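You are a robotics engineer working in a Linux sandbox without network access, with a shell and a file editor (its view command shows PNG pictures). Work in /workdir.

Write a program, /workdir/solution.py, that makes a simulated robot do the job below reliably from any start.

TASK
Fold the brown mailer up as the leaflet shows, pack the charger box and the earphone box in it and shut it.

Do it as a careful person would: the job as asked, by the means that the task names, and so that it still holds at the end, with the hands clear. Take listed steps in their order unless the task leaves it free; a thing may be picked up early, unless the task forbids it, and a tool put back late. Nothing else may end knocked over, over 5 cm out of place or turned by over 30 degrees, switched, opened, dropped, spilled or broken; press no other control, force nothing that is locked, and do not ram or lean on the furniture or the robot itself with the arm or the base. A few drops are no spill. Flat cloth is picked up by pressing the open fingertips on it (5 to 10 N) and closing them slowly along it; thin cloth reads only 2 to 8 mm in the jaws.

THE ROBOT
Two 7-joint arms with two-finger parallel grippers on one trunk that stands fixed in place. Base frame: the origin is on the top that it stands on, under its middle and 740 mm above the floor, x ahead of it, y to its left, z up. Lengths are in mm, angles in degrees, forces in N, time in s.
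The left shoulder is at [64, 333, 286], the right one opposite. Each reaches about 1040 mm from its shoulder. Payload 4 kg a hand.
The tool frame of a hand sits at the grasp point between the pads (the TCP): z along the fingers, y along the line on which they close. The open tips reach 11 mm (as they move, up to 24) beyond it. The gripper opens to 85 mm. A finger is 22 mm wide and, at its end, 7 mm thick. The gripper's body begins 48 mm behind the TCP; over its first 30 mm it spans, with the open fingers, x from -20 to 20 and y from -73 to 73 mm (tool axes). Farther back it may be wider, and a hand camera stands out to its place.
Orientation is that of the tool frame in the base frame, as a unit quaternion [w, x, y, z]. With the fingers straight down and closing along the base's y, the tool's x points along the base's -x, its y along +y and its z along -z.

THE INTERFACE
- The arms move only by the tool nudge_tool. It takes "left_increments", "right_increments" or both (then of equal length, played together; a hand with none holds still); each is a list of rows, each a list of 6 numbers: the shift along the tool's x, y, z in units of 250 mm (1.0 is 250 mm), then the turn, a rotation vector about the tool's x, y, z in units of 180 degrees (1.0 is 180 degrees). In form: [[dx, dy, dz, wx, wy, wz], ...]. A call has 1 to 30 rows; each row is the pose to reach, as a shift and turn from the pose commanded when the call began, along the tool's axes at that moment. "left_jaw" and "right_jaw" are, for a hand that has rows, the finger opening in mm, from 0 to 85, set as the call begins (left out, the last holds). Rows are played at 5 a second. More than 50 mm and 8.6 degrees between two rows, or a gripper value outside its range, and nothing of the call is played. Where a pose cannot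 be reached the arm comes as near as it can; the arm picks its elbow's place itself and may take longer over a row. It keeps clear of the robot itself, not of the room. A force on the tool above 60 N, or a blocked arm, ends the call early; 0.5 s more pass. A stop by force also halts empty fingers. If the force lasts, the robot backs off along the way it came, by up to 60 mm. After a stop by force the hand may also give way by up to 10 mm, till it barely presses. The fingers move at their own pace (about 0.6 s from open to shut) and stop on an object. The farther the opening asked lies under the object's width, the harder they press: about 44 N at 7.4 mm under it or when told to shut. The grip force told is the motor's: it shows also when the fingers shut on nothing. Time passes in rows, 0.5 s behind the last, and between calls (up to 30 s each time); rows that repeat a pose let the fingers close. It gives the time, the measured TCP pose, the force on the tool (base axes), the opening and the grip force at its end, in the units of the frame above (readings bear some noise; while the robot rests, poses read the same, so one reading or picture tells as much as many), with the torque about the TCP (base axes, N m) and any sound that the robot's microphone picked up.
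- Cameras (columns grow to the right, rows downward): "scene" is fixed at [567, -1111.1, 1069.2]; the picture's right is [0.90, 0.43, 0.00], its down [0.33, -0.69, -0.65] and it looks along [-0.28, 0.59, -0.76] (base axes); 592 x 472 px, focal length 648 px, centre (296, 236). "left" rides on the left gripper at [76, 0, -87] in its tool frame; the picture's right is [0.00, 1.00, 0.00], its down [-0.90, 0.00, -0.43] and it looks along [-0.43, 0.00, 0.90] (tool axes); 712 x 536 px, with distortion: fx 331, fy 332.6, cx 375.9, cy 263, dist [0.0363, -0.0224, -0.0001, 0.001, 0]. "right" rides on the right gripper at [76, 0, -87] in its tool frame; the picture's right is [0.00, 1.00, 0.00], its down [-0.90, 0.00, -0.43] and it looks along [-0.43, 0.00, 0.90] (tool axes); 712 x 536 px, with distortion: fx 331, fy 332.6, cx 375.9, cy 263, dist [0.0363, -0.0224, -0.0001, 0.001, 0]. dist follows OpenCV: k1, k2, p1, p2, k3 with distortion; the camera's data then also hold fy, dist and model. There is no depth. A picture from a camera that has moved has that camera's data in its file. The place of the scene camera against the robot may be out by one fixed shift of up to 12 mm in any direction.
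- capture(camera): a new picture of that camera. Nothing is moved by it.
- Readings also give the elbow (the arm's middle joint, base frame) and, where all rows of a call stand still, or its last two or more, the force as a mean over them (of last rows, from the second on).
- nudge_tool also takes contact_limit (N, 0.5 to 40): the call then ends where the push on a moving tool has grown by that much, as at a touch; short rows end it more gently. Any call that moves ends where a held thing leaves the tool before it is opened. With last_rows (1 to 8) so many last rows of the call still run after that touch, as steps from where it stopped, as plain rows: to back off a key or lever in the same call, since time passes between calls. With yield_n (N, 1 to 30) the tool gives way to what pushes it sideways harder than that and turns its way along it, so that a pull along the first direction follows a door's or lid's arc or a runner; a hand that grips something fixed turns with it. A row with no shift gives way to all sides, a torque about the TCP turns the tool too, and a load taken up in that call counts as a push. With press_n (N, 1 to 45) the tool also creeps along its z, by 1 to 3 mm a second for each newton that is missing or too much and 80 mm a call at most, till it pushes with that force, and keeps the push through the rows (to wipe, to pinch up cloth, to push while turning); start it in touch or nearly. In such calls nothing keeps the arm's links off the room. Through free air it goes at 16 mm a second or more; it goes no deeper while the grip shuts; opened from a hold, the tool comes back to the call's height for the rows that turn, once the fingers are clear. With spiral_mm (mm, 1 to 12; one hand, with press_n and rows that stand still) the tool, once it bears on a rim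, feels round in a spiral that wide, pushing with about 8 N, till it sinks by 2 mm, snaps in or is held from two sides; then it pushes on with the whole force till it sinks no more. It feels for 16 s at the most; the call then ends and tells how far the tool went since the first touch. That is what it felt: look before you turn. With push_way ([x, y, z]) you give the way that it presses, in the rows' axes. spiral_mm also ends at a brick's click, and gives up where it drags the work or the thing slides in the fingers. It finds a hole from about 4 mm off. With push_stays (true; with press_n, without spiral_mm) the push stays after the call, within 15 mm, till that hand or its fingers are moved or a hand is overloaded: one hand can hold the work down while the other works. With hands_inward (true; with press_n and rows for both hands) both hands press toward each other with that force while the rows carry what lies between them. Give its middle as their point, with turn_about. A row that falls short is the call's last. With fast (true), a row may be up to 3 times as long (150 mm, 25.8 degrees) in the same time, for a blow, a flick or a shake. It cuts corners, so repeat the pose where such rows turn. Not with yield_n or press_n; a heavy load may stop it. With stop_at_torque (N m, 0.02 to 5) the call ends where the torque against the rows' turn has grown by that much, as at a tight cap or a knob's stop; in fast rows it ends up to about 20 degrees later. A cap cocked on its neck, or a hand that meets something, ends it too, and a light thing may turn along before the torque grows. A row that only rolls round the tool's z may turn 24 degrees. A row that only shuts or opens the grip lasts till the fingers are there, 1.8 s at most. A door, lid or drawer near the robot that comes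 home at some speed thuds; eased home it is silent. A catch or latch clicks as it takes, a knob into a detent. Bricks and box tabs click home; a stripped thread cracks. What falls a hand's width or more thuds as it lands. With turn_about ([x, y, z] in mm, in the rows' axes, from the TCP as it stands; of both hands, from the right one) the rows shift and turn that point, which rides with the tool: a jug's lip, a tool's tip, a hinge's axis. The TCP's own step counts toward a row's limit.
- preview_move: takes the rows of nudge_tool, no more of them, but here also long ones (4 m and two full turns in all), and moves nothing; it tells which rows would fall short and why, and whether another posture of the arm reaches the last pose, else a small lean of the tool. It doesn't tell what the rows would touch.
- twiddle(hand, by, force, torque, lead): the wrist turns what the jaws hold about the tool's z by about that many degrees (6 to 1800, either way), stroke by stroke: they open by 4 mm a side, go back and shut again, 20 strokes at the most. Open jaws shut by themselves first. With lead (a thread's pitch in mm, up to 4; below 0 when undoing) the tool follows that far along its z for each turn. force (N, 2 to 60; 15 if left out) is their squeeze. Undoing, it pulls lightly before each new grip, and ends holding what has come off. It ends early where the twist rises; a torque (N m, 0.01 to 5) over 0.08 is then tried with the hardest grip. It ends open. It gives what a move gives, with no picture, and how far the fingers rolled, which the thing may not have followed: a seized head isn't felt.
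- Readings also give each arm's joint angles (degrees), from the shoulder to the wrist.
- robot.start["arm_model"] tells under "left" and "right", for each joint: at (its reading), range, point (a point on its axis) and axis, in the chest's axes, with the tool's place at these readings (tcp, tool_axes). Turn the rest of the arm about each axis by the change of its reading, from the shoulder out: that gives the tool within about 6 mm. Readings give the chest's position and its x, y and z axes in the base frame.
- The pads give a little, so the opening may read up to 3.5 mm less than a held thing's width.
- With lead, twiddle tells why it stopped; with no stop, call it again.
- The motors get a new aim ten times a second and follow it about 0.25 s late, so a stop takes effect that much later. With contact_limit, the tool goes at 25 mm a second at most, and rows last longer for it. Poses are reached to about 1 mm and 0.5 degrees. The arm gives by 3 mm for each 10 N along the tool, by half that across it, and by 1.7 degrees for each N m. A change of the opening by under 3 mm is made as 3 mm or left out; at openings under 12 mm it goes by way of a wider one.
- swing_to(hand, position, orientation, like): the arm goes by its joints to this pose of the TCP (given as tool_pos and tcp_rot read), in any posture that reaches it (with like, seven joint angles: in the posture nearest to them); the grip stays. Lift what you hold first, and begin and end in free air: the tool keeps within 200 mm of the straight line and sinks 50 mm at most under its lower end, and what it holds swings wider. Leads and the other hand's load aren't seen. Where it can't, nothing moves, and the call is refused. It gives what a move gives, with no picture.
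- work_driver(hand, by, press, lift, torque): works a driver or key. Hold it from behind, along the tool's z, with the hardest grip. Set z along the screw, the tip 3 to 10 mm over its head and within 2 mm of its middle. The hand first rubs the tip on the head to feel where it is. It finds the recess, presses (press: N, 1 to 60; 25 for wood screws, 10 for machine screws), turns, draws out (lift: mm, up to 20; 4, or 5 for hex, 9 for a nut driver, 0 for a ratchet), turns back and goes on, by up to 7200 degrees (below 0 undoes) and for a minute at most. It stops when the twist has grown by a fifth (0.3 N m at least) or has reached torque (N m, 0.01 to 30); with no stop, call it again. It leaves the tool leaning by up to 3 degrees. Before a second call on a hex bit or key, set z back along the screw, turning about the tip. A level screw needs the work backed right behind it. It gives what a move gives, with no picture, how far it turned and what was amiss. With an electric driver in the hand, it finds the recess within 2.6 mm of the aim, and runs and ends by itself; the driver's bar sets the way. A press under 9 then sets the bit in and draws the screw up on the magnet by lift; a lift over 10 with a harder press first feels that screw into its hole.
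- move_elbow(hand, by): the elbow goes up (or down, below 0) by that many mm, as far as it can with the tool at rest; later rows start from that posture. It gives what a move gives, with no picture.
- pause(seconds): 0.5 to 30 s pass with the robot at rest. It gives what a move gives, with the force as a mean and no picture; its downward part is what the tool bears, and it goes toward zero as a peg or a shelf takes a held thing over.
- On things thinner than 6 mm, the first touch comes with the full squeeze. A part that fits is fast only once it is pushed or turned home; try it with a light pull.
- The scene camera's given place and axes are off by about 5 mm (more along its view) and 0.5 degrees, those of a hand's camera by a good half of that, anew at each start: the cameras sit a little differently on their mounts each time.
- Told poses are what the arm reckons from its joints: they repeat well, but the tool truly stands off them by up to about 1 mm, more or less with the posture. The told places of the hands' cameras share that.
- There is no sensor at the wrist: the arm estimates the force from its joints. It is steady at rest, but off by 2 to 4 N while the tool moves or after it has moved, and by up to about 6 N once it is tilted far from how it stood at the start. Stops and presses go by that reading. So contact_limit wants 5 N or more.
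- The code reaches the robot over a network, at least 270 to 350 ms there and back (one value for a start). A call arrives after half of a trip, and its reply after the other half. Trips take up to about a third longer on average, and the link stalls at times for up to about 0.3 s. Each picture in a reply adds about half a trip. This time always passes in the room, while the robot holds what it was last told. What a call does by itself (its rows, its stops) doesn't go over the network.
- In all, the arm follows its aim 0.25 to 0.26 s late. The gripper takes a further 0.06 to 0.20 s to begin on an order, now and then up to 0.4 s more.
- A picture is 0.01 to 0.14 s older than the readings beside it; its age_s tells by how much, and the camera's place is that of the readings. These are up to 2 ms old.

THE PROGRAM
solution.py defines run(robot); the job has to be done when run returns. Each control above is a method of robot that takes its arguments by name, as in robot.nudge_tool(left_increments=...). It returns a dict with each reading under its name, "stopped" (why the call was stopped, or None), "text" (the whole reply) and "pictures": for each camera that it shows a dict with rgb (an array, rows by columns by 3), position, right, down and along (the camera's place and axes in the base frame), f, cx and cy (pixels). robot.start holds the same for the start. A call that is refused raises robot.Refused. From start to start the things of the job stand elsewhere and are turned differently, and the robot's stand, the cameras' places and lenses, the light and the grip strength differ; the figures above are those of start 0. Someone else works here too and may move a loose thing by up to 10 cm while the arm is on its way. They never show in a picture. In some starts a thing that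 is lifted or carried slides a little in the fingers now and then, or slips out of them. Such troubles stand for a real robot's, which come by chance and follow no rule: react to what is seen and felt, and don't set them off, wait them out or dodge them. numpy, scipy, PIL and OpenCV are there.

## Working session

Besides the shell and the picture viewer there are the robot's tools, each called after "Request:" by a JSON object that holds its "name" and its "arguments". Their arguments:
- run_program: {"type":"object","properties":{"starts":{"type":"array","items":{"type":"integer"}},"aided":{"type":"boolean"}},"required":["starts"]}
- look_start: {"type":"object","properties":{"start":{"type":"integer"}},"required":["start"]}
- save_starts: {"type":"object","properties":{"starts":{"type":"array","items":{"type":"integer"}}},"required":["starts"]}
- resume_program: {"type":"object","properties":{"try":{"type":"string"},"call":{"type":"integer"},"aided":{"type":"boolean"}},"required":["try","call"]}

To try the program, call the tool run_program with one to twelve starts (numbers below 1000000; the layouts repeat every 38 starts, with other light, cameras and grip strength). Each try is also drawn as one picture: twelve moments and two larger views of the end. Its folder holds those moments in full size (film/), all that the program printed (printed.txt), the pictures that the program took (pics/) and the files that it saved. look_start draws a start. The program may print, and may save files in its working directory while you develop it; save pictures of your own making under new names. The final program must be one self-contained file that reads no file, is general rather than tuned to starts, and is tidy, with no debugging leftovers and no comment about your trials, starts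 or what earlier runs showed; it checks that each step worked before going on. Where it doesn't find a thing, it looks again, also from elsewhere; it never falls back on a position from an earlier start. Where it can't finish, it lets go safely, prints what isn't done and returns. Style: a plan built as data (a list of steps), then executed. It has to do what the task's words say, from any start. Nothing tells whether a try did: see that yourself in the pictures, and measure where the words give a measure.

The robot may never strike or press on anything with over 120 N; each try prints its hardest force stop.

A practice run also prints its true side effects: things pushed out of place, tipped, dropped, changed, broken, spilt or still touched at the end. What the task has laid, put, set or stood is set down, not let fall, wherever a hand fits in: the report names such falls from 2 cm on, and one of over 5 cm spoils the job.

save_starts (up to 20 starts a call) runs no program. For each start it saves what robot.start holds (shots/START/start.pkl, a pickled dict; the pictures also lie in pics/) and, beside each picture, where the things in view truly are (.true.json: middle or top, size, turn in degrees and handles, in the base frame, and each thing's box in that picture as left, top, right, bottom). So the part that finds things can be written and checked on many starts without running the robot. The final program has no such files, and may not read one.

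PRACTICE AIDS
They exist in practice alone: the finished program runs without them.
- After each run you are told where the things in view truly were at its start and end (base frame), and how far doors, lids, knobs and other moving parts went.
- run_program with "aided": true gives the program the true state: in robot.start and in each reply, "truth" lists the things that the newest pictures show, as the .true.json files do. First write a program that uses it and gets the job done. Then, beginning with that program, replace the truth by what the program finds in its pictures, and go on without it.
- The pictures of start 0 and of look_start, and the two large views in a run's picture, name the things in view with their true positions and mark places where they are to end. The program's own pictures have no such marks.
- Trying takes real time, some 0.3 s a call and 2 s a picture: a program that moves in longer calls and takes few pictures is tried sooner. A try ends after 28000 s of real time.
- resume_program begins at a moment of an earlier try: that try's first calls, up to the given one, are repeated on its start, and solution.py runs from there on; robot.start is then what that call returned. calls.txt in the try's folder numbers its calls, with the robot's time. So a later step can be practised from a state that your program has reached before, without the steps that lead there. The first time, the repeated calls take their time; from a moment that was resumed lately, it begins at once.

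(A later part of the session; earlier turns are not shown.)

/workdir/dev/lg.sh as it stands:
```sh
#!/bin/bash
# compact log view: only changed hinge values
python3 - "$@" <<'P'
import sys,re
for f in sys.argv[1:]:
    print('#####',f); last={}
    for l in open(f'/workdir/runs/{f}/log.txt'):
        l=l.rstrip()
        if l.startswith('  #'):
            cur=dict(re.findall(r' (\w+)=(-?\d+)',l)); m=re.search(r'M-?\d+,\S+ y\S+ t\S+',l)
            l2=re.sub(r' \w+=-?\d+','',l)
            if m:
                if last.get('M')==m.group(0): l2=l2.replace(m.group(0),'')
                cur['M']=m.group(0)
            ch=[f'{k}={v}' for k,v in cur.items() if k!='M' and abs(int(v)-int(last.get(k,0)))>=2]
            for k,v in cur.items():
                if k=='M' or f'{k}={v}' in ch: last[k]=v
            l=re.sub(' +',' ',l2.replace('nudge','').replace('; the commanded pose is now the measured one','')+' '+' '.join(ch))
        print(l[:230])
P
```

```bash
cd /workdir; dev/lg.sh 049_start119 | cut -c1-230 | grep -v "   box \|at call" | awk '/== back wall/ {p=1} p' | head -170
```

```text
== back wall
 room 36.1 right hold [-168.     0.     2.8  180.   -28.     0.    62. ] way [-72.   81.4  48.7   0.    0.   34.    0. ]
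 #153 396s R26 g0.0 l[1 1 31] r[-1 2 1] 
   see [154, 155, 156] 0.2s 0.63 n239 lead99 err [-1.3 -0.6 -0.1]
 work
 #157 400s R4 g0.0 l[1 1 31] r[0 2 1] B=56
 #158 404s R15 g0.0 l[1 1 31] r[8 -6 20] lag[-5.4 2.5 -6. ] B=141 Lbe=-5 Rbe=-5
   short 8.4
 #159 405s R2 g0.0 l[1 1 31] r[10 -9 27] lag[-7. 3.3 -8.7] B=146 Lbe=-17 Rbe=-17
   short 3.1
 #160 406s R1 g0.0 l[1 1 31] r[11 -7 24] lag[-7. 3.2 -8.6] B=149 Lbe=-27 Rbe=-27
   short -0.1
 #161 429s pause l[1 2 30] r[5 -1 9] M157,-160,2 y-121 t0 B=157 F=74 Lbe=-62 Lid=-5 Rbe=-62
 #162 432s R14 g0.0 l[1 2 31] r[-2 1 1] B=96 Lbe=-34 Rbe=-34
 #163 437s R16 g0.0 l[0 2 31] r[0 1 0] 
   view right [ 198.7 -114.1  295.2  -29.8   -0.3   15.4    0. ]
   see [164, 165] 1.4s 0.72 n310 lead99 err [-0.8  0.7  0.1] Rbe -5/-34
== right back ear
   drag right [  0.  -56.5  26.  180.  -24.   -0.   34. ] [ 200.  400. -255.]
 #166 441s L6 g61.2 l[0 0 0] r[0 1 0] stopped in row 4 (left hand): the held thing left the tool 
 #167 443s L3 g61.2 l[0 0 0] r[0 1 0] 
 #168 445s L7 g61.2 l[0 0 0] r[0 1 0] 
 #169 449s R14 g34.0 l[0 0 0] r[-1 2 2] 
 #170 451s move_ l[0 0 0] r[0 3 1] right hand out of reach, approached as far as the arm can: row 1 
 #171 452s R5 g34.0 l[0 0 0] r[0 4 1] 
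 #172 454s R1 g2.9 l[0 0 0] r[0 3 2] M155,-159,2 y-121 t0 B=93 F=90
 #173 457s L8 g61.2 l[0 0 0] r[1 3 2] M156,-159,2 y-121 t0 lag[-1.1 0.1 -1.6] 
   SWING left [-34.4  -3.2   0.   87.8   4.5  95.3  -5.1] -> [-23.5  -2.4  15.3  87.    1.   95.1  -1. ] [ 0.2 -0.2  0.4] 460.1 None
 #175 467s R30 g2.9 l[0 2 1] r[-2 1 3] M239,54,2 y100 t0 B=86
 #176 472s R19 g2.9 l[0 1 1] r[0 3 2] M200,401,2 y105 t0 B=81
   see [177, 178] 0.1s 0.38 n55 lead99 err [ 0. -1.  0.] B 95/81 F 76/89 Rbe -5/-34
 room 33.0 left hold [  0.  -56.5  26.  180.  -24.   -0.   34. ] way [138. 105.  16.   0.  38.   0.   0.]
 #179 477s L13 g0.0 l[0 2 -1] r[0 3 1] lag[-0.7 1.3 0.9] 
 #180 479s move_ l[0 2 0] r[0 2 1] left hand out of reach, approached as far as the arm can: row 1 
   see [181, 182, 183] 0.4s 0.48 n185 lead99 err [-1.3 -0.8 -0.6] B 96/81 F 78/89 Rbe -4/-34
 work
 #184 482s L4 g0.0 l[0 2 0] r[0 2 1] 
 #185 487s L18 g0.0 l[0 1 0] r[-1 1 1] M200,400,2 y105 t0 B=84 Rbe=157
 #186 490s pause l[0 0 0] r[-1 2 0] 
 #187 493s L13 g0.0 l[-1 1 -1] r[-1 2 0] Rbe=89
 #188 497s L14 g0.0 l[0 2 0] r[0 2 0] 
 #189 498s move_ l[0 0 -1] r[0 2 0] left hand out of reach, approached as far as the arm can: row 1 
   view left [184.6 537.3 120.3 179.5   0.1  29.9   0. ]
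   see [190, 191] 1.3s 0.44 n202 lead6 err [-1.3  0.2 -0.6] B 96/84 F 78/89
 #192 506s L21 g0.0 l[2 4 0] r[-2 2 0] 
 #193 508s L3 g0.0 l[0 2 0] r[-1 3 1] 
   view left [ 75.9 502.1 116.6  30.1 -21.2  21.3   0. ]
   see [190, 191, 194] 1.7s 0.40 n346 lead77 err [-1.3  0.2 -0.6] B 96/84 F 78/89
 #195 515s L16 g0.0 l[0 0 0] r[-2 1 0] 
   view left [163.2 554.2 115.4 -60.   21.5  21.    0. ]
   see [190, 191, 194, 196] 1.9s 0.70 n461 lead82 err [-1.9 -0.6 -0.5]
== right front ear
 room 38.4 left hold [  0.  -56.5  26.  180.  -24.   -0.   34. ] way [ 138. -109.   27.   45.   18.    0.    0.]
 #197 523s L20 g0.0 l[0 0 0] r[-1 0 0] 
 #198 526s L9 g0.0 l[0 1 0] r[-1 0 1] 
   see [199, 200, 201] 0.2s 0.71 n184 lead99 err [-1.8 -0.6 -0.3]
 work
 #202 530s L4 g0.0 l[0 2 0] r[-1 1 1] 
 #203 534s L18 g0.0 l[0 2 0] r[0 0 1] M201,400,2 y105 t0 Rfe=153
 #204 537s pause l[-1 2 0] r[0 1 0] M200,400,2 y105 t0 
 #205 540s L10 g0.0 l[0 3 -1] r[-1 1 2] Rfe=86
 #206 542s L5 g0.0 l[1 3 0] r[-2 1 2] lag[ 0.6 -1.7 -1.1] 
   view left [202.9 541.1 136.3 179.9 -21.1  21.1   0. ]
   see [207, 208] 0.6s 0.76 n161 lead8 err [-1.2 -0.9 -0.2]
== right outer wall
 room 28.8 left hold [-52.  -56.5  26.  180.  -36.   -0.   34. ] way [120.  47. 128. -90.  28.   0.   0.]
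 #209 545s R1 g34.0 l[1 3 0] r[-3 2 1] 
 #210 547s R6 g34.0 l[1 3 0] r[0 3 0] 
 #211 549s R3 g34.0 l[1 3 0] r[-1 2 1] 
 #212 551s R5 g34.0 l[1 3 0] r[-2 0 1] 
 #213 552s R1 g2.9 l[1 3 0] r[-2 -1 1] 
 #214 557s L20 g0.0 l[0 2 0] r[0 1 3] M200,400,2 y104 t0 
 #215 559s L3 g0.0 l[0 2 0] r[-2 1 1] 
   see [216, 217, 218] 0.2s 0.73 n281 lead99 err [-0.2  1.1 -0.6]
 work
 #219 563s L10 g0.0 l[0 3 0] r[0 2 1] 
 #220 566s L6 g0.0 l[-2 2 1] r[0 1 3] M202,401,3 y104 t2 B=92 Lid=5 Rw=6
 #221 568s L9 g0.0 l[-1 3 0] r[-1 1 1] M200,400,2 y104 t0 Lid=1 Rw=1
 #222 571s L8 g0.0 l[-1 1 0] r[-2 2 1] lag[0.3 1.5 0.4] 
 #223 572s R4 g3.6 l[-2 1 0] r[-1 0 0] M200,395,2 y105 t0 
 #224 574s L6 g0.0 l[-1 1 -1] r[-1 2 1] M201,396,2 y104 t0 
 #225 576s R4 g3.1 l[-2 1 -1] r[-3 0 8] M201,401,2 y105 t0 lag[-1.5 -1.7 -6.8] B=90
 #226 583s L29 g0.0 l[-1 0 0] r[0 1 7] M201,402,2 y105 t0 
 #227 587s pause l[-1 0 0] r[-1 0 10] 
 #228 590s L11 g0.0 l[-1 0 0] r[-1 0 9] 
   view left [183.1 567.4 117.1  14.4  13.9  34.5   0. ]
   see [229, 230] 0.6s 0.81 n272 lead25 err [-2.1  0.7  0.4]
 room 28.8 left hold [-52.  -56.5  26.  180.  -36.   -0.   34. ] way [120.  47. 128. -90.  28.   0.   0.]
 #231 593s L4 g0.0 l[1 2 0] r[-1 0 10] M201,402,2 y104 t0 
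   see [232, 233, 234] 0.2s 0.72 n271 lead99 err [-1.3  0.3  0.3]
 work
 #235 598s L10 g0.0 l[0 2 -1] r[0 2 8] 
 #236 600s L6 g0.0 l[-1 1 1] r[-1 1 7] M202,402,3 y104 t2 B=92 F=92 Lid=5 Rw=6
 #237 603s L9 g0.0 l[-1 2 -1] r[-2 -1 8] M201,402,2 y104 t0 F=90 Lid=1 Rw=1
 #238 605s L8 g0.0 l[0 1 1] r[-2 3 7] 
 #239 607s R4 g2.9 l[0 1 0] r[-1 4 6] M200,401,12 y105 t6 lag[-1. -1.5 -2.7] Lo=5
 #240 609s L6 g0.0 l[-3 4 0] r[-1 0 6] M201,398,10 y105 t5 lag[ 0.4 -1.9 -0.7] Ri=3 Ro=3 Rt=3
 #241 611s R4 g2.9 l[0 3 -1] r[-1 -4 9] M202,400,2 y105 t0 lag[-2.4 -0.6 -5.7] Ri=6 Ro=11 Rt=7
 #242 617s L29 g0.0 l[-1 -1 2] r[0 0 7] M201,400,2 y105 t0 B=80 Rfe=89 Ri=80 Ro=88 Rt=69 Rw=7
 #243 621s pause l[-1 -1 1] r[-1 0 6] M200,401,2 y104 t0 
 #244 624s L11 g0.0 l[1 0 0] r[0 3 6] M201,401,2 y104 t0 Lbe=-30 Rbe=86 Rfe=86 Ri=44 Ro=44 Rt=36
   view left [184.2 568.6 117.1  14.3  13.9  34.5   0. ]
   see [245, 246] 0.7s 0.76 n284 lead57 err [-1.7  0.5  0.4] Rfe 80/86 Rw 1/7 Ri 30/44
== right inner wall
 room 39.0 left hold [-52.  -56.5  26.  180.  -36.   -0.   34. ] way [120.  47. 128. -90.  28.   0.   0.]
 #247 628s L4 g0.0 l[0 1 1] r[0 1 8] M201,401,2 y105 t0 
   see [248, 249, 250] 0.2s 0.73 n255 lead99 err [-1.   0.  -0.7] Rt 42/36 Ri 31/44
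 work
 #251 633s L10 g0.0 l[0 2 -1] r[-1 0 8] 
 #252 635s L6 g0.0 l[-4 3 0] r[0 2 6] M206,403,4 y103 t3 B=90 F=92 Lid=4 Rw=2
 #253 638s L9 g0.0 l[0 2 0] r[0 1 7] M202,401,2 y105 t0 F=90 Lid=1 Rw=6
 #254 640s L6 g53.2 l[-2 0 -1] r[-1 1 7] M201,401,2 y105 t0 
 #255 644s L19 g54.8 l[-4 5 10] r[-2 1 6] M200,400,2 y105 t0 Rbe=90 Rfe=90 Ri=74 Ro=90 Rt=64
 #256 646s L1 g37.9 l[0 1 3] r[-2 0 6] M201,400,2 y105 t0 Ri=90
 #257 648s L1 g21.6 l[0 0 4] r[-2 0 7] M201,401,2 y104 t0 Ri=100 Rt=67
 #258 649s L1 g9.2 l[0 0 1] r[-2 0 5] Ri=111 Rt=69
 #259 652s L6 g30.0 l[-2 1 0] r[-1 4 6] M200,401,2 y105 t0 Rfe=87 Ri=63 Ro=60 Rt=40
 #260 653s L3 g0.0 l[-1 0 2] r[-2 3 8] Ri=73 Ro=50 Rt=45
 #261 655s L3 g0.0 l[1 2 18] r[-1 0 7] M201,401,2 y104 t0 lag[-2.2 -1.1 -6.6] 
 #262 656s L3 g0.0 l[1 3 42] r[-2 0 7] lag[ -3.8 -3. -14.6] Ri=77 Rt=42
 #263 658s L4 g0.0 l[0 0 1] r[0 1 6] M201,401,2 y105 t0 Ri=59 Rt=37
 #264 660s L5 g0.0 l[0 1 0] r[-1 1 7] 
   view left [137.6 549.  124.6   0.2  -0.1  30.3   0. ]
   see [265, 266] 0.8s 0.79 n244 lead2 err [-1.1  0.5 -0.8]
 #267 667s L20 g0.0 l[1 1 -1] r[-1 0 9] 
 #268 669s L6 g0.0 l[2 3 0] r[-2 2 5] 
   view left [133.7 579.7 185.6 179.6 -20.9  21.3   0. ]
   see [265, 266, 269] 1.1s 0.77 n503 lead3 err [-1.  -0.9 -0.6] Rfe 80/86 Ri 53/59
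 #270 674s L14 g0.0 l[0 4 0] r[-1 2 6] M201,401,2 y104 t0 
   SWING left [-133.6    0.4    0.   139.7  -24.4   63.7   59. ] -> [-94.2   0.4  39.1 139.5 -24.3  63.7  58.6] [-0.1  0.3  0.2] 676.9 None
   view left [ 83.8 489.  177.3  90.2 -29.9  -0.1   0. ]
   see [265, 266, 269, 272] 1.3s 0.78 n655 lead99 err [-1.  -0.8 -0.6] Ri 71/59
 room 21.6 left hold [-52.  -56.5  26.  180.  -24.   -0.   34. ] way [120.  47. 128. -90.  28.   0.   0.]
 #273 681s R1 g34.0 l[0 3 1] r[-2 0 2] M201,401,2 y105 t0 lag[-1.5 -1.1 -4.1] 
 #274 683s R6 g34.0 l[0 3 1] r[-2 1 2] 
 #275 684s R2 g34.0 l[0 3 1] r[-1 0 0] 
 #276 686s R5 g34.0 l[0 3 1] r[-1 1 1] 
 #277 688s R1 g2.9 l[0 3 1] r[-1 1 2] M200,400,2 y105 t0 
 #278 691s L14 g0.0 l[0 2 0] r[-1 2 2] B=88
   see [279, 280, 281] 0.2s 0.79 n234 lead99 err [-0.8 -1.  -0.5] Rt 28/37 Ri 70/59
 work
 #282 696s L10 g0.0 l[0 2 0] r[0 1 1] 
 #283 698s L6 g0.0 l[-3 2 1] r[0 4 2] M204,401,4 y103 t2 F=92 Lid=6
 #284 701s L9 g0.0 l[0 2 0] r[-1 1 1] M200,400,2 y105 t0 F=90 Lid=1
 #285 703s L6 g53.2 l[-3 1 -1] r[-1 0 0] 
 #286 708s L19 g54.4 l[-4 4 9] r[0 0 0] M201,399,2 y105 t0 Rfe=90 Ri=85 Ro=90 Rt=52
 #287 709s L1 g36.8 l[-1 1 2] r[1 -1 1] M201,400,2 y104 t0 Ri=99 Rt=54
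 #288 710s L1 g22.3 l[-2 1 0] r[0 0 1] Ri=107 Rt=59
 #289 712s L1 g9.2 l[-1 -1 1] r[1 2 1] M201,401,2 y104 t0 Ri=114 Rt=65
 #290 714s L6 g30.4 l[-2 0 0] r[-2 1 1] M201,400,2 y104 t0 Rfe=87 Ri=66 Ro=58 Rt=38
 #291 716s L3 g0.0 l[-1 0 2] r[-2 1 1] Ri=75 Ro=50 Rt=43
 #292 717s L3 g0.0 l[-2 3 19] r[-1 1 2] M200,400,2 y104 t0 lag[-1.9 -2.2 -6.5] 
 #293 718s L3 g0.0 l[-1 4 40] r[0 2 0] lag[ -3.6 -3.7 -14.1] Rfe=89 Ri=79 Rt=40
 #294 720s L4 g0.0 l[-2 0 0] r[-1 2 1] M201,401,2 y104 t0 Rfe=86 Ri=63 Rt=37
 #295 725s L21 g0.0 l[0 0 0] r[-1 1 1] M201,401,2 y105 t0 
 #296 727s L3 g0.0 l[0 1 0] r[-1 1 1] M201,400,2 y104 t0 
 #297 729s move_ l[0 2 0] r[-1 2 1] left hand out of reach, approached as far as the arm can: row 1 
   view left [212.6 547.7 124.3 180.2  -0.3  30.    0. ]
   see [298, 299] 0.7s 0.76 n173 lead2 err [-2.3 -3.8  0.4] Rfe 80/86 Rt 30/37
 #300 736s L20 g0.0 l[0 0 0] r[-1 3 1] 
 #301 738s L5 g0.0 l[0 1 -1] r[-2 2 0] M201,401,2 y105 t0 
   view left [143.7 599.9 176.6  -0.4  -0.   30.    0. ]
   see [298, 299, 302] 1.0s 0.78 n379 lead17 err [-1.8 -0.3  0.2] Rfe 80/86
 room 15.6 left hold [-52.  -56.5  26.  180.  -24.   -0.   34. ] way [120.  47. 128. -90.  28.   0.   0.]
 #303 741s L3 g0.0 l[-1 1 0] r[-1 2 1] M201,400,2 y104 t0 
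   see [304, 305, 306] 0.2s 0.79 n239 lead99 err [-1.1 -0.4  0.2]
 work
 #307 746s L10 g0.0 l[0 3 -1] r[-1 1 0] M201,401,2 y104 t0 
 #308 748s L6 g0.0 l[-3 2 0] r[0 2 2] M204,401,4 y103 t3 F=92 Lid=7
 #309 750s L9 g0.0 l[0 1 1] r[-1 1 0] M201,400,2 y104 t0 F=90 Lid=1
```

```bash
cd /workdir; cat src/p2_world.py; cat dev/h.py | head -120; cat dev/x0.py; cat dev/x2.py
```

```text
# ---------------------------------------------------------------- the things
# The mailer's own frame: u to the right, v toward the lid, from the middle of its floor.

@dataclass
class Panel:
    parent: str
    hinge: np.ndarray       # a point of its crease on the flat blank
    outward: float          # heading from the crease to its free end
    outline: np.ndarray

    def __post_init__(self):
        self.hinge = np.array([*self.hinge, CARD / 2])
        self.outline = np.array([(u, v, CARD / 2) for u, v in self.outline], float)
        self.sides = ConvexHull(self.outline[:, :2]).equations

    def gap(self, points):
        """Distance from points, given on the flat blank, to the panel."""
        aside = (points[..., :2] @ self.sides[:, :2].T + self.sides[:, 2]).max(-1)
        return np.hypot(np.maximum(aside, 0), points[..., 2] - CARD / 2) - CARD / 2


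def mirrored(half):
    return half + [(-u, v) for u, v in reversed(half)]


def blank():
    """The panels of the flat blank, parents first."""
    panels = {
        "floor": Panel("", (0, 0), 0, mirrored([(98.3, -56.5), (98.3, 56.5)])),
        "front wall": Panel("floor", (0, -56.5), -90, mirrored(
            [(0, -109), (7, -112), (10, -119), (95, -119), (95, -56.5)])),
        "back wall": Panel("floor", (0, 56.5), 90, mirrored([(95, 56.5), (95, 119.4)])),
        "lid": Panel("back wall", (0, 119.4), 90, mirrored([(86.9, 119.4), (86.9, 228.9)])),
        "flap": Panel("lid", (0, 228.9), 90, mirrored(
            [(84, 228.9), (84, 268), (79, 280), (67, 285)]))}
    ear = [(95, 59), (145, 59), (145, 102), (123, 117), (95, 117)]
    for side, s in SIDES.items():
        def add(name, parent, hinge, outline):
            panels[f"{side} {name}"] = Panel(parent, (s * hinge, 0), 90 - 90 * s,
                                             [(s * u, v) for u, v in outline])
        add("front ear", "front wall", 95, [(u, -v) for u, v in ear])
        add("back ear", "back wall", 95, ear)
        add("wing", "lid", 86.9, [(86.9, 121), (100, 124.4), (117, 136.4), (132, 154.4),
                                  (143, 171.4), (143, 203), (86.9, 222)])
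        add("outer wall", "floor", 98.3, [(98.3, -57), (161.3, -57), (161.3, 57), (98.3, 57)])
        add("wall top", f"{side} outer wall", 161.3,
            [(161.3, -54), (168.2, -54), (168.2, 54), (161.3, 54)])
        add("inner wall", f"{side} wall top", 168.2,
            [(168.2, -53), (230, -51), (230, 51), (168.2, 53)])
    return panels


CARD = 3.0
SIDES = {"left": -1, "right": 1}
PANELS = blank()
FLAT = {name: 0.0 for name in PANELS}
BOXES = {"charger box": np.array([98.0, 52.0, 20.0]), "earphone box": np.array([78.0, 50.0, 18.0])}
TRAY = np.array([98.3, 56.5, 63.0])          # half sizes and height
TABLE = np.array([700.0, 375.0])            # half sizes; the wall runs along its +y edge
LEAFLET = np.array([210.0, 96.5, 265.0])    # half sizes and height; it faces -y
LEAFLET_RAKE = 30.0                         # its board leans back by this much


def panel_frames(folds):
    """For each panel, the rotation and shift that take it from the flat blank to its place."""
    frames = {"": (np.eye(3), np.zeros(3))}
    for name, panel in PANELS.items():
        axis = np.array([sin(panel.outward), -cos(panel.outward), 0.0])
        turn = cv2.Rodrigues(axis * np.radians(folds[name]))[0]
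        matrix, shift = frames[panel.parent]
        frames[name] = matrix @ turn, matrix @ (panel.hinge - turn @ panel.hinge) + shift
    return frames


def outlines(folds):
    frames = panel_frames(folds)
    return {name: panel.outline @ frames[name][0].T + frames[name][1]
            for name, panel in PANELS.items()}


def card_gap(points, folds, names=PANELS):
    """The distance from points, given in the mailer's frame, to those panels."""
    frames = panel_frames(folds)
    return np.min([PANELS[name].gap((points - frames[name][1]) @ frames[name][0])
                   for name in names], 0)


def hand_gap(balls, folds, names=PANELS):
    """The gap from a hand's balls, given in the mailer's frame, to those panels."""
    return (card_gap(balls, folds, names) - RADII[:IN_HAND]).min(-1)


def behind_card(points, eye, folds):
    """Which points the card hides from an eye; all is given in the mailer's frame."""
    hidden = np.zeros(np.broadcast(points, eye).shape[:-1], bool)
    for name, (matrix, shift) in list(panel_frames(folds).items())[1:]:
        p, e = ((q - shift) @ matrix - CARD / 2 * UP for q in (points, eye))
        crosses = p[..., 2] * e[..., 2] < 0
        share = p[..., 2] / np.where(crosses, p[..., 2] - e[..., 2], 1)
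        sides = PANELS[name].sides
        through = (p + share[..., None] * (e - p))[..., :2]
        hidden |= crosses & ((through @ sides[:, :2].T + sides[:, 2]).max(-1) < 1.5)
    return hidden


def card_points(folds):
    """Points all round the panels' edges."""
    points = []
    for outline in outlines(folds).values():
        for a, b in zip(outline, np.roll(outline, -1, 0)):
            points += list(np.linspace(a, b, int(norm(b - a) // 35) + 1, endpoint=False))
    return thinned(np.array(points), 18)


def thinned(points, spacing):
    return points[np.unique(np.round(points / spacing), axis=0, return_index=True)[1]]


@dataclass
class Scene:
    """Where things stand; each place is x, y and a heading."""
    table: np.ndarray = None
    leaflet: np.ndarray = None
    mailer: np.ndarray = None
    folds: dict = field(default_factory=FLAT.copy)
    boxes: dict = field(default_factory=dict)       # those that lie on the table
    packed: dict = field(default_factory=dict)      # those in the tray, in the mailer's frame

    def room_gap(self, points):
        """Distance from points to the wall and the leaflet."""
        gap = TABLE[1] - to_local(self.table, points)[..., 1]
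        if self.leaflet is None:
            return gap
        p = to_local(self.leaflet, points)
        board = p[..., 2] * sin(LEAFLET_RAKE) - (p[..., 1] + LEAFLET[1]) * cos(LEAFLET_RAKE)
        return np.minimum(gap, np.maximum(board, box_gap(p, -LEAFLET, LEAFLET)))

    def box_gap(self, points, name):
        half = BOXES[name] * [0.5, 0.5, 1.0]
        return box_gap(to_local(self.boxes[name], points), -half, half)

    def inset(self, points):
        """How far points lie within the table's edges."""
        return (TABLE - np.abs(to_local(self.table, points)[..., :2])).min(-1)

    def reach(self, hand, poses):
        """For poses of a hand: its arm's balls, the room that it has, its last joint."""
        balls, room, twist = posture(hand, poses)
        near = room > -15
        some = balls[near]
        room[near] = np.min([room[near], stand_gap(some) - 8,
                             (self.room_gap(some) - RADII).min(-1) - 8], 0)
        return balls, room, twist

# ---- dev harness: logs vision against truth, substitutes truth where ASSIST says so
import pickle as _pk, traceback as _tb
ASSIST=globals().get('ASSIST',True)
REC={'caps':{},'calls':[]}
TN={'flap':'tuck flap','left wing':'left lid wing','right wing':'right lid wing'}
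SHORT={n:SH.get(TN.get(n,n),n) for n in PANELS}
KNOWN={}
def truth_now():
    for x in SPY.truth or []: KNOWN[x['name']]=x
    if not SPY.truth: return None
    fresh={x['name'] for x in SPY.truth}
    m=KNOWN['brown mailer']
    return dict(mailer=np.array([*m['centre'][:2],m['yaw']],float),folds={n:KNOWN.get('brown mailer '+TN.get(n,n),{}).get('now',0.0) for n in PANELS},
        fresh={n for n in PANELS if ('brown mailer '+TN.get(n,n)).replace(' floor','') in fresh}|(fresh&set(BOXES)),
        boxes={n:np.array([*KNOWN[n]['centre'][:2],KNOWN[n]['yaw'],KNOWN[n]['centre'][2],KNOWN[n]['tilt']],float) for n in BOXES if n in KNOWN})
def wrapm(cls,name,f):
    old=getattr(cls,name); setattr(cls,name,lambda self,*a,**k:f(old,self,*a,**k))
def _views(old,E,reply):
    vs=old(E,reply)
    for v in vs:
        v.id=(SPY.n,v.camera); REC['caps'][v.id]=dict(reading={k:x for k,x in E.arms.reading.items() if k not in('pictures','truth')},truth=truth_now()); REC['greys']=E.greys
    return vs
wrapm(Eyes,'views_of',_views)
def _rec(J,kind,views,**k):
    REC['calls'].append(dict(kind=kind,step=getattr(J,'now',''),views=[v.id for v in views],scene=_pk.loads(_pk.dumps(J.scene.__dict__)),flaws=dict(J.eyes.flaws),truth=truth_now(),**k)); REC['greys']=J.eyes.greys
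    _pk.dump(REC,open('rec.pkl','wb'))
def _see(old,J,views,*a,**k):
    _rec(J,'see',views,args=a,kw=k); t=_time.process_time(); sc=J.scene
    try: fit=old(J,views,*a,**k)
    except Halt: raise
    except Exception:
        if not ASSIST: raise
        log(_tb.format_exc()); fit=None
    T=truth_now(); head='   see %s %.1fs %s'%([v.id[0] for v in views],_time.process_time()-t,fit and '%.2f n%d lead%d'%(fit.share(),len(fit.met),min(fit.lead,99)))
    if T is None:
        log(head,sc.mailer,' '.join('%s=%d'%(SHORT[n],x) for n,x in sc.folds.items() if abs(x)>3)); return fit
    e=sc.mailer-T['mailer']; e[2]=wrap(e[2]); bad={n:(sc.folds[n],T['folds'][n]) for n in T['fresh']&set(PANELS) if abs(sc.folds[n]-T['folds'][n])>5}
    log(head,'err',e,' '.join('%s %d/%d'%(SHORT[n],*x) for n,x in bad.items()))
    if ASSIST:
        if fit is None or norm(e[:2])>4 or abs(e[2])>3: log('   SUBST place'); sc.mailer=sc.mailer-e
        sc.folds={**sc.folds,**{n:x[1] for n,x in bad.items()}}
        if fit is None: fit=Fit(np.r_[sc.mailer,list(sc.folds.values())],np.zeros(30),np.ones(99),99)
    return fit
wrapm(Watch,'see_mailer',_see)
_find_box=find_box
def find_box(views,name,centre,reach,allowed,rise=0.0):
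    _rec(JOB,'box',views,name=name,centre=centre,reach=reach,rise=rise)
    p=_find_box(views,name,centre,reach,allowed); T=truth_now()
    if T and name in T['boxes']:
        b=T['boxes'][name]; e=None if p is None else np.r_[p[:2]-b[:2],wrap(2*(p[2]-b[2]))/2]
        log('   found',name,p,'err',e,'z,tilt',b[3:],'in mailer',to_local(T['mailer'],b[:3]*[1,1,0])[:2])
        there=name in T['fresh'] and norm(b[:2]-centre[:2])<reach and allowed(b[None,:3])[0]
        if ASSIST and there and (e is None or norm(e[:2])>4 or abs(e[2])>5): log('   SUBST box'); p=b[:3].copy()
    else: log('   found',name,p,None if p is None or not rise else to_local(JOB.scene.mailer,p*[1,1,0]))
    return p
_find_packed=find_packed
def find_packed(views,name,mailer,others):
    _rec(JOB,'packed',views,name=name); T=truth_now()
    if T and name in T['boxes']: log('   truly',to_local(T['mailer'],T['boxes'][name][:3]*[1,1,0])[:2],T['boxes'][name][3:])
    return _find_packed(views,name,mailer,others)
def _carry(old,J,goal):
    g,views=old(J,goal); T=truth_now(); hand,name=J.carried[:2]; _rec(J,'held',views,hand=hand,name=name,grip=g,pose=J.arms.measured(hand))
    if T and name in T['boxes']:
        ax,og=Held(name,J.arms.measured(hand)).frame(g); b=T['boxes'][name]; log('   held err',og+ax[2]*BOXES[name][2]/2-b[[0,1,3]],'tilt',b[4])
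    return g,views
wrapm(Job,'carry',_carry)
def _co(old,J,step,later):
    J.now=step.name; _pk.dump(dict(scene=J.scene.__dict__,flaws=J.eyes.flaws,greys=J.eyes.greys,held=J.held,anchor=J.anchor,told=J.arms.told,steps=[s.name for s in (step,*later)]),open('state_%d.pkl'%SPY.n,'wb'))
    if not hasattr(J,'dumped'): J.dumped=1; _pk.dump({k:np.float32(v) for k,v in J.costs.items()},open('costs.pkl','wb'))
    log('   at call',SPY.n); old(J,step,later)
wrapm(Job,'carry_out',_co)
def _vf(old,J,h,*a):
    p=old(J,h,*a); log('   view',h,p); return p
wrapm(Watch,'view_from',_vf)
def _init(old,J,r):
    global JOB; JOB=J; old(J,r)
wrapm(Job,'__init__',_init)
_run=run
def run(robot):
    global SPY; SPY=Spy(robot)
    try: _run(SPY)
    except Exception: log(_tb.format_exc()); print(_tb.format_exc()[-600:])
    log('END',truth_now())

# ---- experiment base: resume with the scene of an earlier run
def resumed(robot,name,state,holder=None,hold=None,upto=None):
    global SPY,JOB
    SPY=Spy(robot); J=JOB=Job(SPY); d='/workdir/runs/'+name
    S=_pk.load(open(f'{d}/state_{state}.pkl','rb')); J.scene.__dict__.update(S['scene']); J.eyes.flaws.update(S['flaws']); J.eyes.greys=S['greys']
    J.held,J.anchor=S['held'],S['anchor']
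    J.costs={k:np.float64(v) for k,v in _pk.load(open(d+'/costs.pkl','rb')).items()}
    if holder:
        J.held=holder,np.array(hold,float); J.anchor=unwound(holder,J.at(J.held[1]))
    for h in HANDS:
        if J.arms.gap(h)<12: J.arms.told[h][JAW]=0
    steps=make_plan(Scene(**{**S['scene'],'folds':FLAT})) if upto is None else None
    return J,S
def fine(J,hand,keys,step=12,every=2):
    path=J.arms.path(hand,J.at(keys),step)
    for k in range(0,len(path),every):
        J.arms.play({hand:path[k:k+every]}); state(J,hand)
def state(J,hand):
    T=truth_now(); p=to_local(T['mailer'],J.arms.measured(hand)[:3]); f=turned(J.arms.force(hand),-T['mailer'][2])
    log('      tip',p,'f',f,round(J.arms.force(hand)[2],1),' '.join('%s=%.0f'%(SHORT[n],x) for n,x in T['folds'].items() if SHORT[n] in ('Ro','Rt','Ri','B','F','Rbe','Rfe')))
def run(robot):
    J,S=resumed(robot,'044_start78',168,'right',[-52,-56.5,26,180,-36,0,34],1)
    step=side_step('right'); step.prepare({**J.scene.folds,'back wall':90,'flap':45})
    [SPY.capture(camera=c) for c in ('left','right','scene')]; SPY.pause(seconds=0.5)
    J.scene.mailer=truth_now()['mailer']+[-0.3,-0.3,-0.4]
    here=J.arms.told['left']; A=J.arms
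    way=min(step.ways,key=lambda w:norm((unwound('left',J.at(w[4].keys[-1]))-here)[3:6]))
    A.move('left',J.at(np.array([way[3].keys[-1],way[3].keys[0]])),20)
    def show(t): T=truth_now(); log('   ',t,' '.join('%s=%.1f'%(SHORT[n],T['folds'][n]) for n in ('back wall','lid','right wing','right back ear','front wall')))
    for dv,dwell in ((0,10),(-10,10),(0,0)):
        A.move('left',J.at(way[0].keys),28); A.move('left',J.at(shifted(way[1].keys,y=dv)),14); show('pushed')
        if dwell: A.wait(dwell); show('dwelt')
        A.move('left',J.at(way[2].keys),22); show('off')
        for t in (2,3,5,10): A.wait(t); show('+%d'%t)
```

```bash
cd /workdir; ls runs/049_start119; ls runs/049_start119/pics | sed -n 60,100p; cat dev/na.py; cat dev/mk.sh; cat dev/lg.sh
```

```text
calls.txt
costs.pkl
film
film.png
log.txt
pics
printed.txt
rec.pkl
solution.py
state_131.pkl
state_152.pkl
state_165.pkl
state_19.pkl
state_196.pkl
state_208.pkl
state_246.pkl
state_97.pkl
120_scene.png
121_right.json
121_right.png
132_scene.json
132_scene.png
133_left.json
133_left.png
144_scene.json
144_scene.png
145_left.json
145_left.png
146_right.json
146_right.png
157_scene.json
157_scene.png
158_right.json
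158_right.png
168_scene.json
168_scene.png
169_left.json
169_left.png
170_right.json
170_right.png
180_scene.json
180_scene.png
181_right.json
181_right.png
183_scene.json
183_scene.png
184_left.json
184_left.png
185_right.json
185_right.png
194_scene.json
194_scene.png
195_right.json
195_right.png
208_scene.json
208_scene.png
209_right.json
209_right.png
ASSIST=False
#!/bin/bash
cd /workdir; cat src/p1_robot.py src/p2_world.py src/p3_steps.py src/p4_planner.py $(ls src/p5_*.py 2>/dev/null) src/p6_job.py dev/log.py "$@" > solution.py; python3 -m py_compile solution.py
#!/bin/bash
# compact log view: only changed hinge values
python3 - "$@" <<'P'
import sys,re
for f in sys.argv[1:]:
    print('#####',f); last={}
    for l in open(f'/workdir/runs/{f}/log.txt'):
        l=l.rstrip()
        if l.startswith('  #'):
            cur=dict(re.findall(r' (\w+)=(-?\d+)',l)); m=re.search(r'M-?\d+,\S+ y\S+ t\S+',l)
            l2=re.sub(r' \w+=-?\d+','',l)
            if m:
                if last.get('M')==m.group(0): l2=l2.replace(m.group(0),'')
                cur['M']=m.group(0)
            ch=[f'{k}={v}' for k,v in cur.items() if k!='M' and abs(int(v)-int(last.get(k,0)))>=2]
            for k,v in cur.items():
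                if k=='M' or f'{k}={v}' in ch: last[k]=v
            l=re.sub(' +',' ',l2.replace('nudge','').replace('; the commanded pose is now the measured one','')+' '+' '.join(ch))
        print(l[:230])
P
```

```bash
cd /workdir; grep -n "#21[0-9] \|#22[0-9] \|#23[0-9] \|#24[0-6] " runs/049_start119/log.txt | cut -c1-260; ls runs/049_start119/pics | tail -n +100 | grep png | tr '\n' ' '; cat dev/log.py
```

```text
251:  #210 547s nudge R6 g34.0 l[1 3 0] r[0 3 0] M200,400,2 y105 t0 B=84 F=89 Lfe=-20 Rbe=89 Rfe=86 T=43  
252:  #211 549s nudge R3 g34.0 l[1 3 0] r[-1 2 1] M200,400,2 y105 t0 F=89 Lfe=-20 Rbe=89 Rfe=86  
253:  #212 551s nudge R5 g34.0 l[1 3 0] r[-2 0 1] M200,400,2 y105 t0 B=84 F=89 Lfe=-20 Rbe=89 Rfe=86  
254:  #213 552s nudge R1 g2.9 l[1 3 0] r[-2 -1 1] M200,400,2 y105 t0 B=84 F=90 Lfe=-20 Rbe=89 Rfe=86  
255:  #214 557s nudge L20 g0.0 l[0 2 0] r[0 1 3] M200,400,2 y104 t0 B=84 F=90 Lfe=-20 Rbe=89  
256:  #215 559s nudge L3 g0.0 l[0 2 0] r[-2 1 1] M200,400,2 y104 t0 B=84 F=90 Lfe=-20 Rfe=86  
259:  #219 563s nudge L10 g0.0 l[0 3 0] r[0 2 1] M200,400,2 y104 t0 B=84 F=90 Lbe=-34 Lfe=-20 Rbe=89 T=43  
260:  #220 566s nudge L6 g0.0 l[-2 2 1] r[0 1 3] M202,401,3 y104 t2 B=92 F=91 Lbe=-34 Lfe=-20 Lid=5 Rbe=89 Rfe=86 Rw=6 T=43  
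261:  #221 568s nudge L9 g0.0 l[-1 3 0] r[-1 1 1] M200,400,2 y104 t0 B=92 F=90 Lbe=-34 Lfe=-20 Lid=1 Rw=1  
262:  #222 571s nudge L8 g0.0 l[-1 1 0] r[-2 2 1] M200,400,2 y104 t0 B=91 F=90 Lbe=-34 Lfe=-20 Lid=1   lag[0.3 1.5 0.4]
263:  #223 572s nudge R4 g3.6 l[-2 1 0] r[-1 0 0] M200,395,2 y105 t0 B=91 F=89 Lbe=-34 Lfe=-20 Lid=1  
264:  #224 574s nudge L6 g0.0 l[-1 1 -1] r[-1 2 1] M201,396,2 y104 t0 B=91 F=90 Lbe=-34 Lfe=-20 Lid=1 Rfe=86  
265:  #225 576s nudge R4 g3.1 l[-2 1 -1] r[-3 0 8] M201,401,2 y105 t0 B=90 F=90 Lbe=-34 Lfe=-20 Lid=1 Rfe=86   lag[-1.5 -1.7 -6.8]
266:  #226 583s nudge L29 g0.0 l[-1 0 0] r[0 1 7] M201,402,2 y105 t0 B=90 F=90 Lfe=-20 Lid=1 Rbe=88 Rfe=86 Rw=1  
267:  #227 587s pause  l[-1 0 0] r[-1 0 10] M201,402,2 y105 t0 B=90 F=90 Lfe=-20 Lid=1 Rbe=88 Rfe=86 Rw=1  
268:  #228 590s nudge L11 g0.0 l[-1 0 0] r[-1 0 9] M201,402,2 y105 t0 B=90 F=90 Lbe=-34 Lfe=-20 Lid=1 Rfe=86 Rw=1  
272:  #231 593s nudge L4 g0.0 l[1 2 0] r[-1 0 10] M201,402,2 y104 t0 B=90 F=90 Lbe=-34 Lfe=-20 Lid=1 Rw=1  
275:  #235 598s nudge L10 g0.0 l[0 2 -1] r[0 2 8] M201,402,2 y104 t0 B=90 F=90 Lbe=-34 Lfe=-20 Lid=1 Rbe=88 Rfe=86 Rw=1  
276:  #236 600s nudge L6 g0.0 l[-1 1 1] r[-1 1 7] M202,402,3 y104 t2 B=92 F=92 Lbe=-34 Lfe=-20 Lid=5 Rbe=88 Rfe=86 Rw=6 T=43  
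277:  #237 603s nudge L9 g0.0 l[-1 2 -1] r[-2 -1 8] M201,402,2 y104 t0 B=92 F=90 Lbe=-34 Lfe=-20 Lid=1 Rw=1  
278:  #238 605s nudge L8 g0.0 l[0 1 1] r[-2 3 7] M201,402,2 y104 t0 B=92 F=90 Lbe=-34 Lfe=-20 Lid=1  
279:  #239 607s nudge R4 g2.9 l[0 1 0] r[-1 4 6] M200,401,12 y105 t6 B=92 F=90 Lbe=-34 Lfe=-20 Lid=1 Lo=5   lag[-1.  -1.5 -2.7]
280:  #240 609s nudge L6 g0.0 l[-3 4 0] r[-1 0 6] M201,398,10 y105 t5 B=92 F=90 Lbe=-34 Lfe=-20 Lid=1 Lo=5 Rfe=86 Ri=3 Ro=3 Rt=3   lag[ 0.4 -1.9 -0.7]
281:  #241 611s nudge R4 g2.9 l[0 3 -1] r[-1 -4 9] M202,400,2 y105 t0 B=92 F=90 Lbe=-34 Lfe=-20 Lid=1 Rfe=86 Ri=6 Ro=11 Rt=7   lag[-2.4 -0.6 -5.7]
282:  #242 617s nudge L29 g0.0 l[-1 -1 2] r[0 0 7] M201,400,2 y105 t0 B=80 F=90 Lfe=-20 Rbe=89 Rfe=89 Ri=80 Ro=88 Rt=69 Rw=7  
283:  #243 621s pause  l[-1 -1 1] r[-1 0 6] M200,401,2 y104 t0 B=80 F=90 Lfe=-20 Rbe=89 Rfe=89 Ri=80 Ro=88 Rt=69 Rw=7  
284:  #244 624s nudge L11 g0.0 l[1 0 0] r[0 3 6] M201,401,2 y104 t0 B=80 F=90 Lbe=-30 Lfe=-20 Rbe=86 Rfe=86 Ri=44 Ro=44 Rt=36 Rw=7  
209_right.png 212_scene.png 213_left.png 214_right.png 221_scene.png 222_left.png 225_left.png 227_left.png 231_scene.png 232_left.png 233_right.png 239_scene.png 240_left.png 248_scene.png 249_left.png 250_right.png 262_scene.png 263_left.png 265_scene.png 266_left.png 267_right.png 278_scene.png 279_left.png 281_scene.png 282_left.png 283_right.png 298_scene.png 299_left.png 302_left.png 305_left.png 312_scene.png 313_left.png 314_right.png 332_scene.png 333_left.png 336_left.png 338_scene.png 339_left.png 340_right.png 357_scene.png 358_left.png 362_left.png 369_scene.png 370_left.png 371_right.png 388_scene.png 389_left.png 392_left.png 394_scene.png 395_left.png 396_right.png 413_scene.png 414_left.png 417_left.png 
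# ---- dev logging
import time as _time
np.set_printoptions(precision=1, suppress=True, linewidth=220)
LOG=open('log.txt','w')
PEND=[]
def log(*a):
    if PEND: print(PEND.pop(),file=LOG)
    print(*a,file=LOG,flush=True)
_play=Arms.play
def _logged(self,paths,*a,**k):
    r=_play(self,paths,*a,**k)
    if PEND:
        for h in paths:
            if norm(self.lag(h))>1.4: PEND[0]+=' lag%s'%np.round(self.lag(h),1)
        print(PEND.pop(),file=LOG,flush=True)
    return r
Arms.play=_logged
SH={'right inner wall':'Ri','right wall top':'Rt','right outer wall':'Ro','right front ear':'Rfe','right back ear':'Rbe','right lid wing':'Rw','left inner wall':'Li','left wall top':'Lt','left outer wall':'Lo','left front ear':'Lfe','left back ear':'Lbe','left lid wing':'Lw','front wall':'F','back wall':'B','lid':'Lid','tuck flap':'T'}
def tstr(r):
    out=[]
    for x in sorted(r.get('truth',[]) or [],key=lambda x:SH.get(x['name'][13:],'')):
        n=x['name']
        if n=='brown mailer': out.append('M%d,%d,%d y%d t%d'%(*x['centre'],x['yaw'],x['tilt']))
        elif n[13:] in SH and abs(x['now'])>=1: out.append('%s=%d'%(SH[n[13:]],x['now']))
    return ' '.join(out)
class Spy:
    def __init__(s,r): s.r=r; s.start=r.start; s.Refused=r.Refused; s.n=0; s.truth=r.start.get('truth')
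    def __getattr__(s,name):
        f=getattr(s.r,name)
        def call(**k):
            r=f(**k); s.n+=1
            if r.get('truth'): s.truth=r['truth']
            if name=='swing_to': log('   SWING',k['hand'],np.array(k['like']),'->',np.array(r[k['hand']+'_joint angles']),np.array(r[k['hand']+'_tool_pos'])-k['position'],r['time_s'],r['stopped'])
            if name in('nudge_tool','pause','move_elbow'):
                hs=[h for h in HANDS if h+'_increments' in k]
                fs=' '.join('%s[%d %d %d]'%(h[0],*r[h+'_contact_force']) for h in HANDS)
                extra=[l for l in r['text'].split('\n') if 'reach' in l or 'short' in l]
                if PEND: print(PEND.pop(),file=LOG,flush=True)
                PEND.append(' '.join(map(str,('  #%d %.0fs'%(s.n,r['time_s']),name[:5],''.join(h[0].upper()+str(len(k[h+'_increments']))+' g%.1f'%r[h+'_finger_gap'] for h in hs),fs,tstr(r),r['stopped'] or '',r.get('sound') or '',*extra))))
            return r
        return call
```

```bash
cd /workdir/runs/049_start119/pics; python3 -c "
from PIL import Image
ims=[Image.open(f).convert('RGB') for f in ('263_left.png','279_left.png','266_left.png','267_right.png')]
W=Image.new('RGB',(1424,1072))
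for k,i in enumerate(ims): W.paste(i,((k%2)*712,(k//2)*536))
W.save('/tmp/a.png')"; sed -n '225,250p' ../calls.txt | cut -c1-150
```

```text
225 576.2 s nudge_tool
226 582.9 s nudge_tool
227 586.7 s pause
228 589.8 s nudge_tool
229 590.3 s capture
230 590.7 s capture
231 593.3 s nudge_tool
232 593.6 s capture
233 594.2 s capture
234 594.8 s capture
235 598.1 s nudge_tool
236 600.2 s nudge_tool
237 602.8 s nudge_tool
238 605.3 s nudge_tool
239 607.0 s nudge_tool
240 609.1 s nudge_tool
241 610.7 s nudge_tool
242 617.4 s nudge_tool
243 621.4 s pause
244 624.4 s nudge_tool
245 624.8 s capture
246 625.4 s capture
247 628.0 s nudge_tool
248 628.4 s capture
249 628.9 s capture
250 629.5 s capture
```

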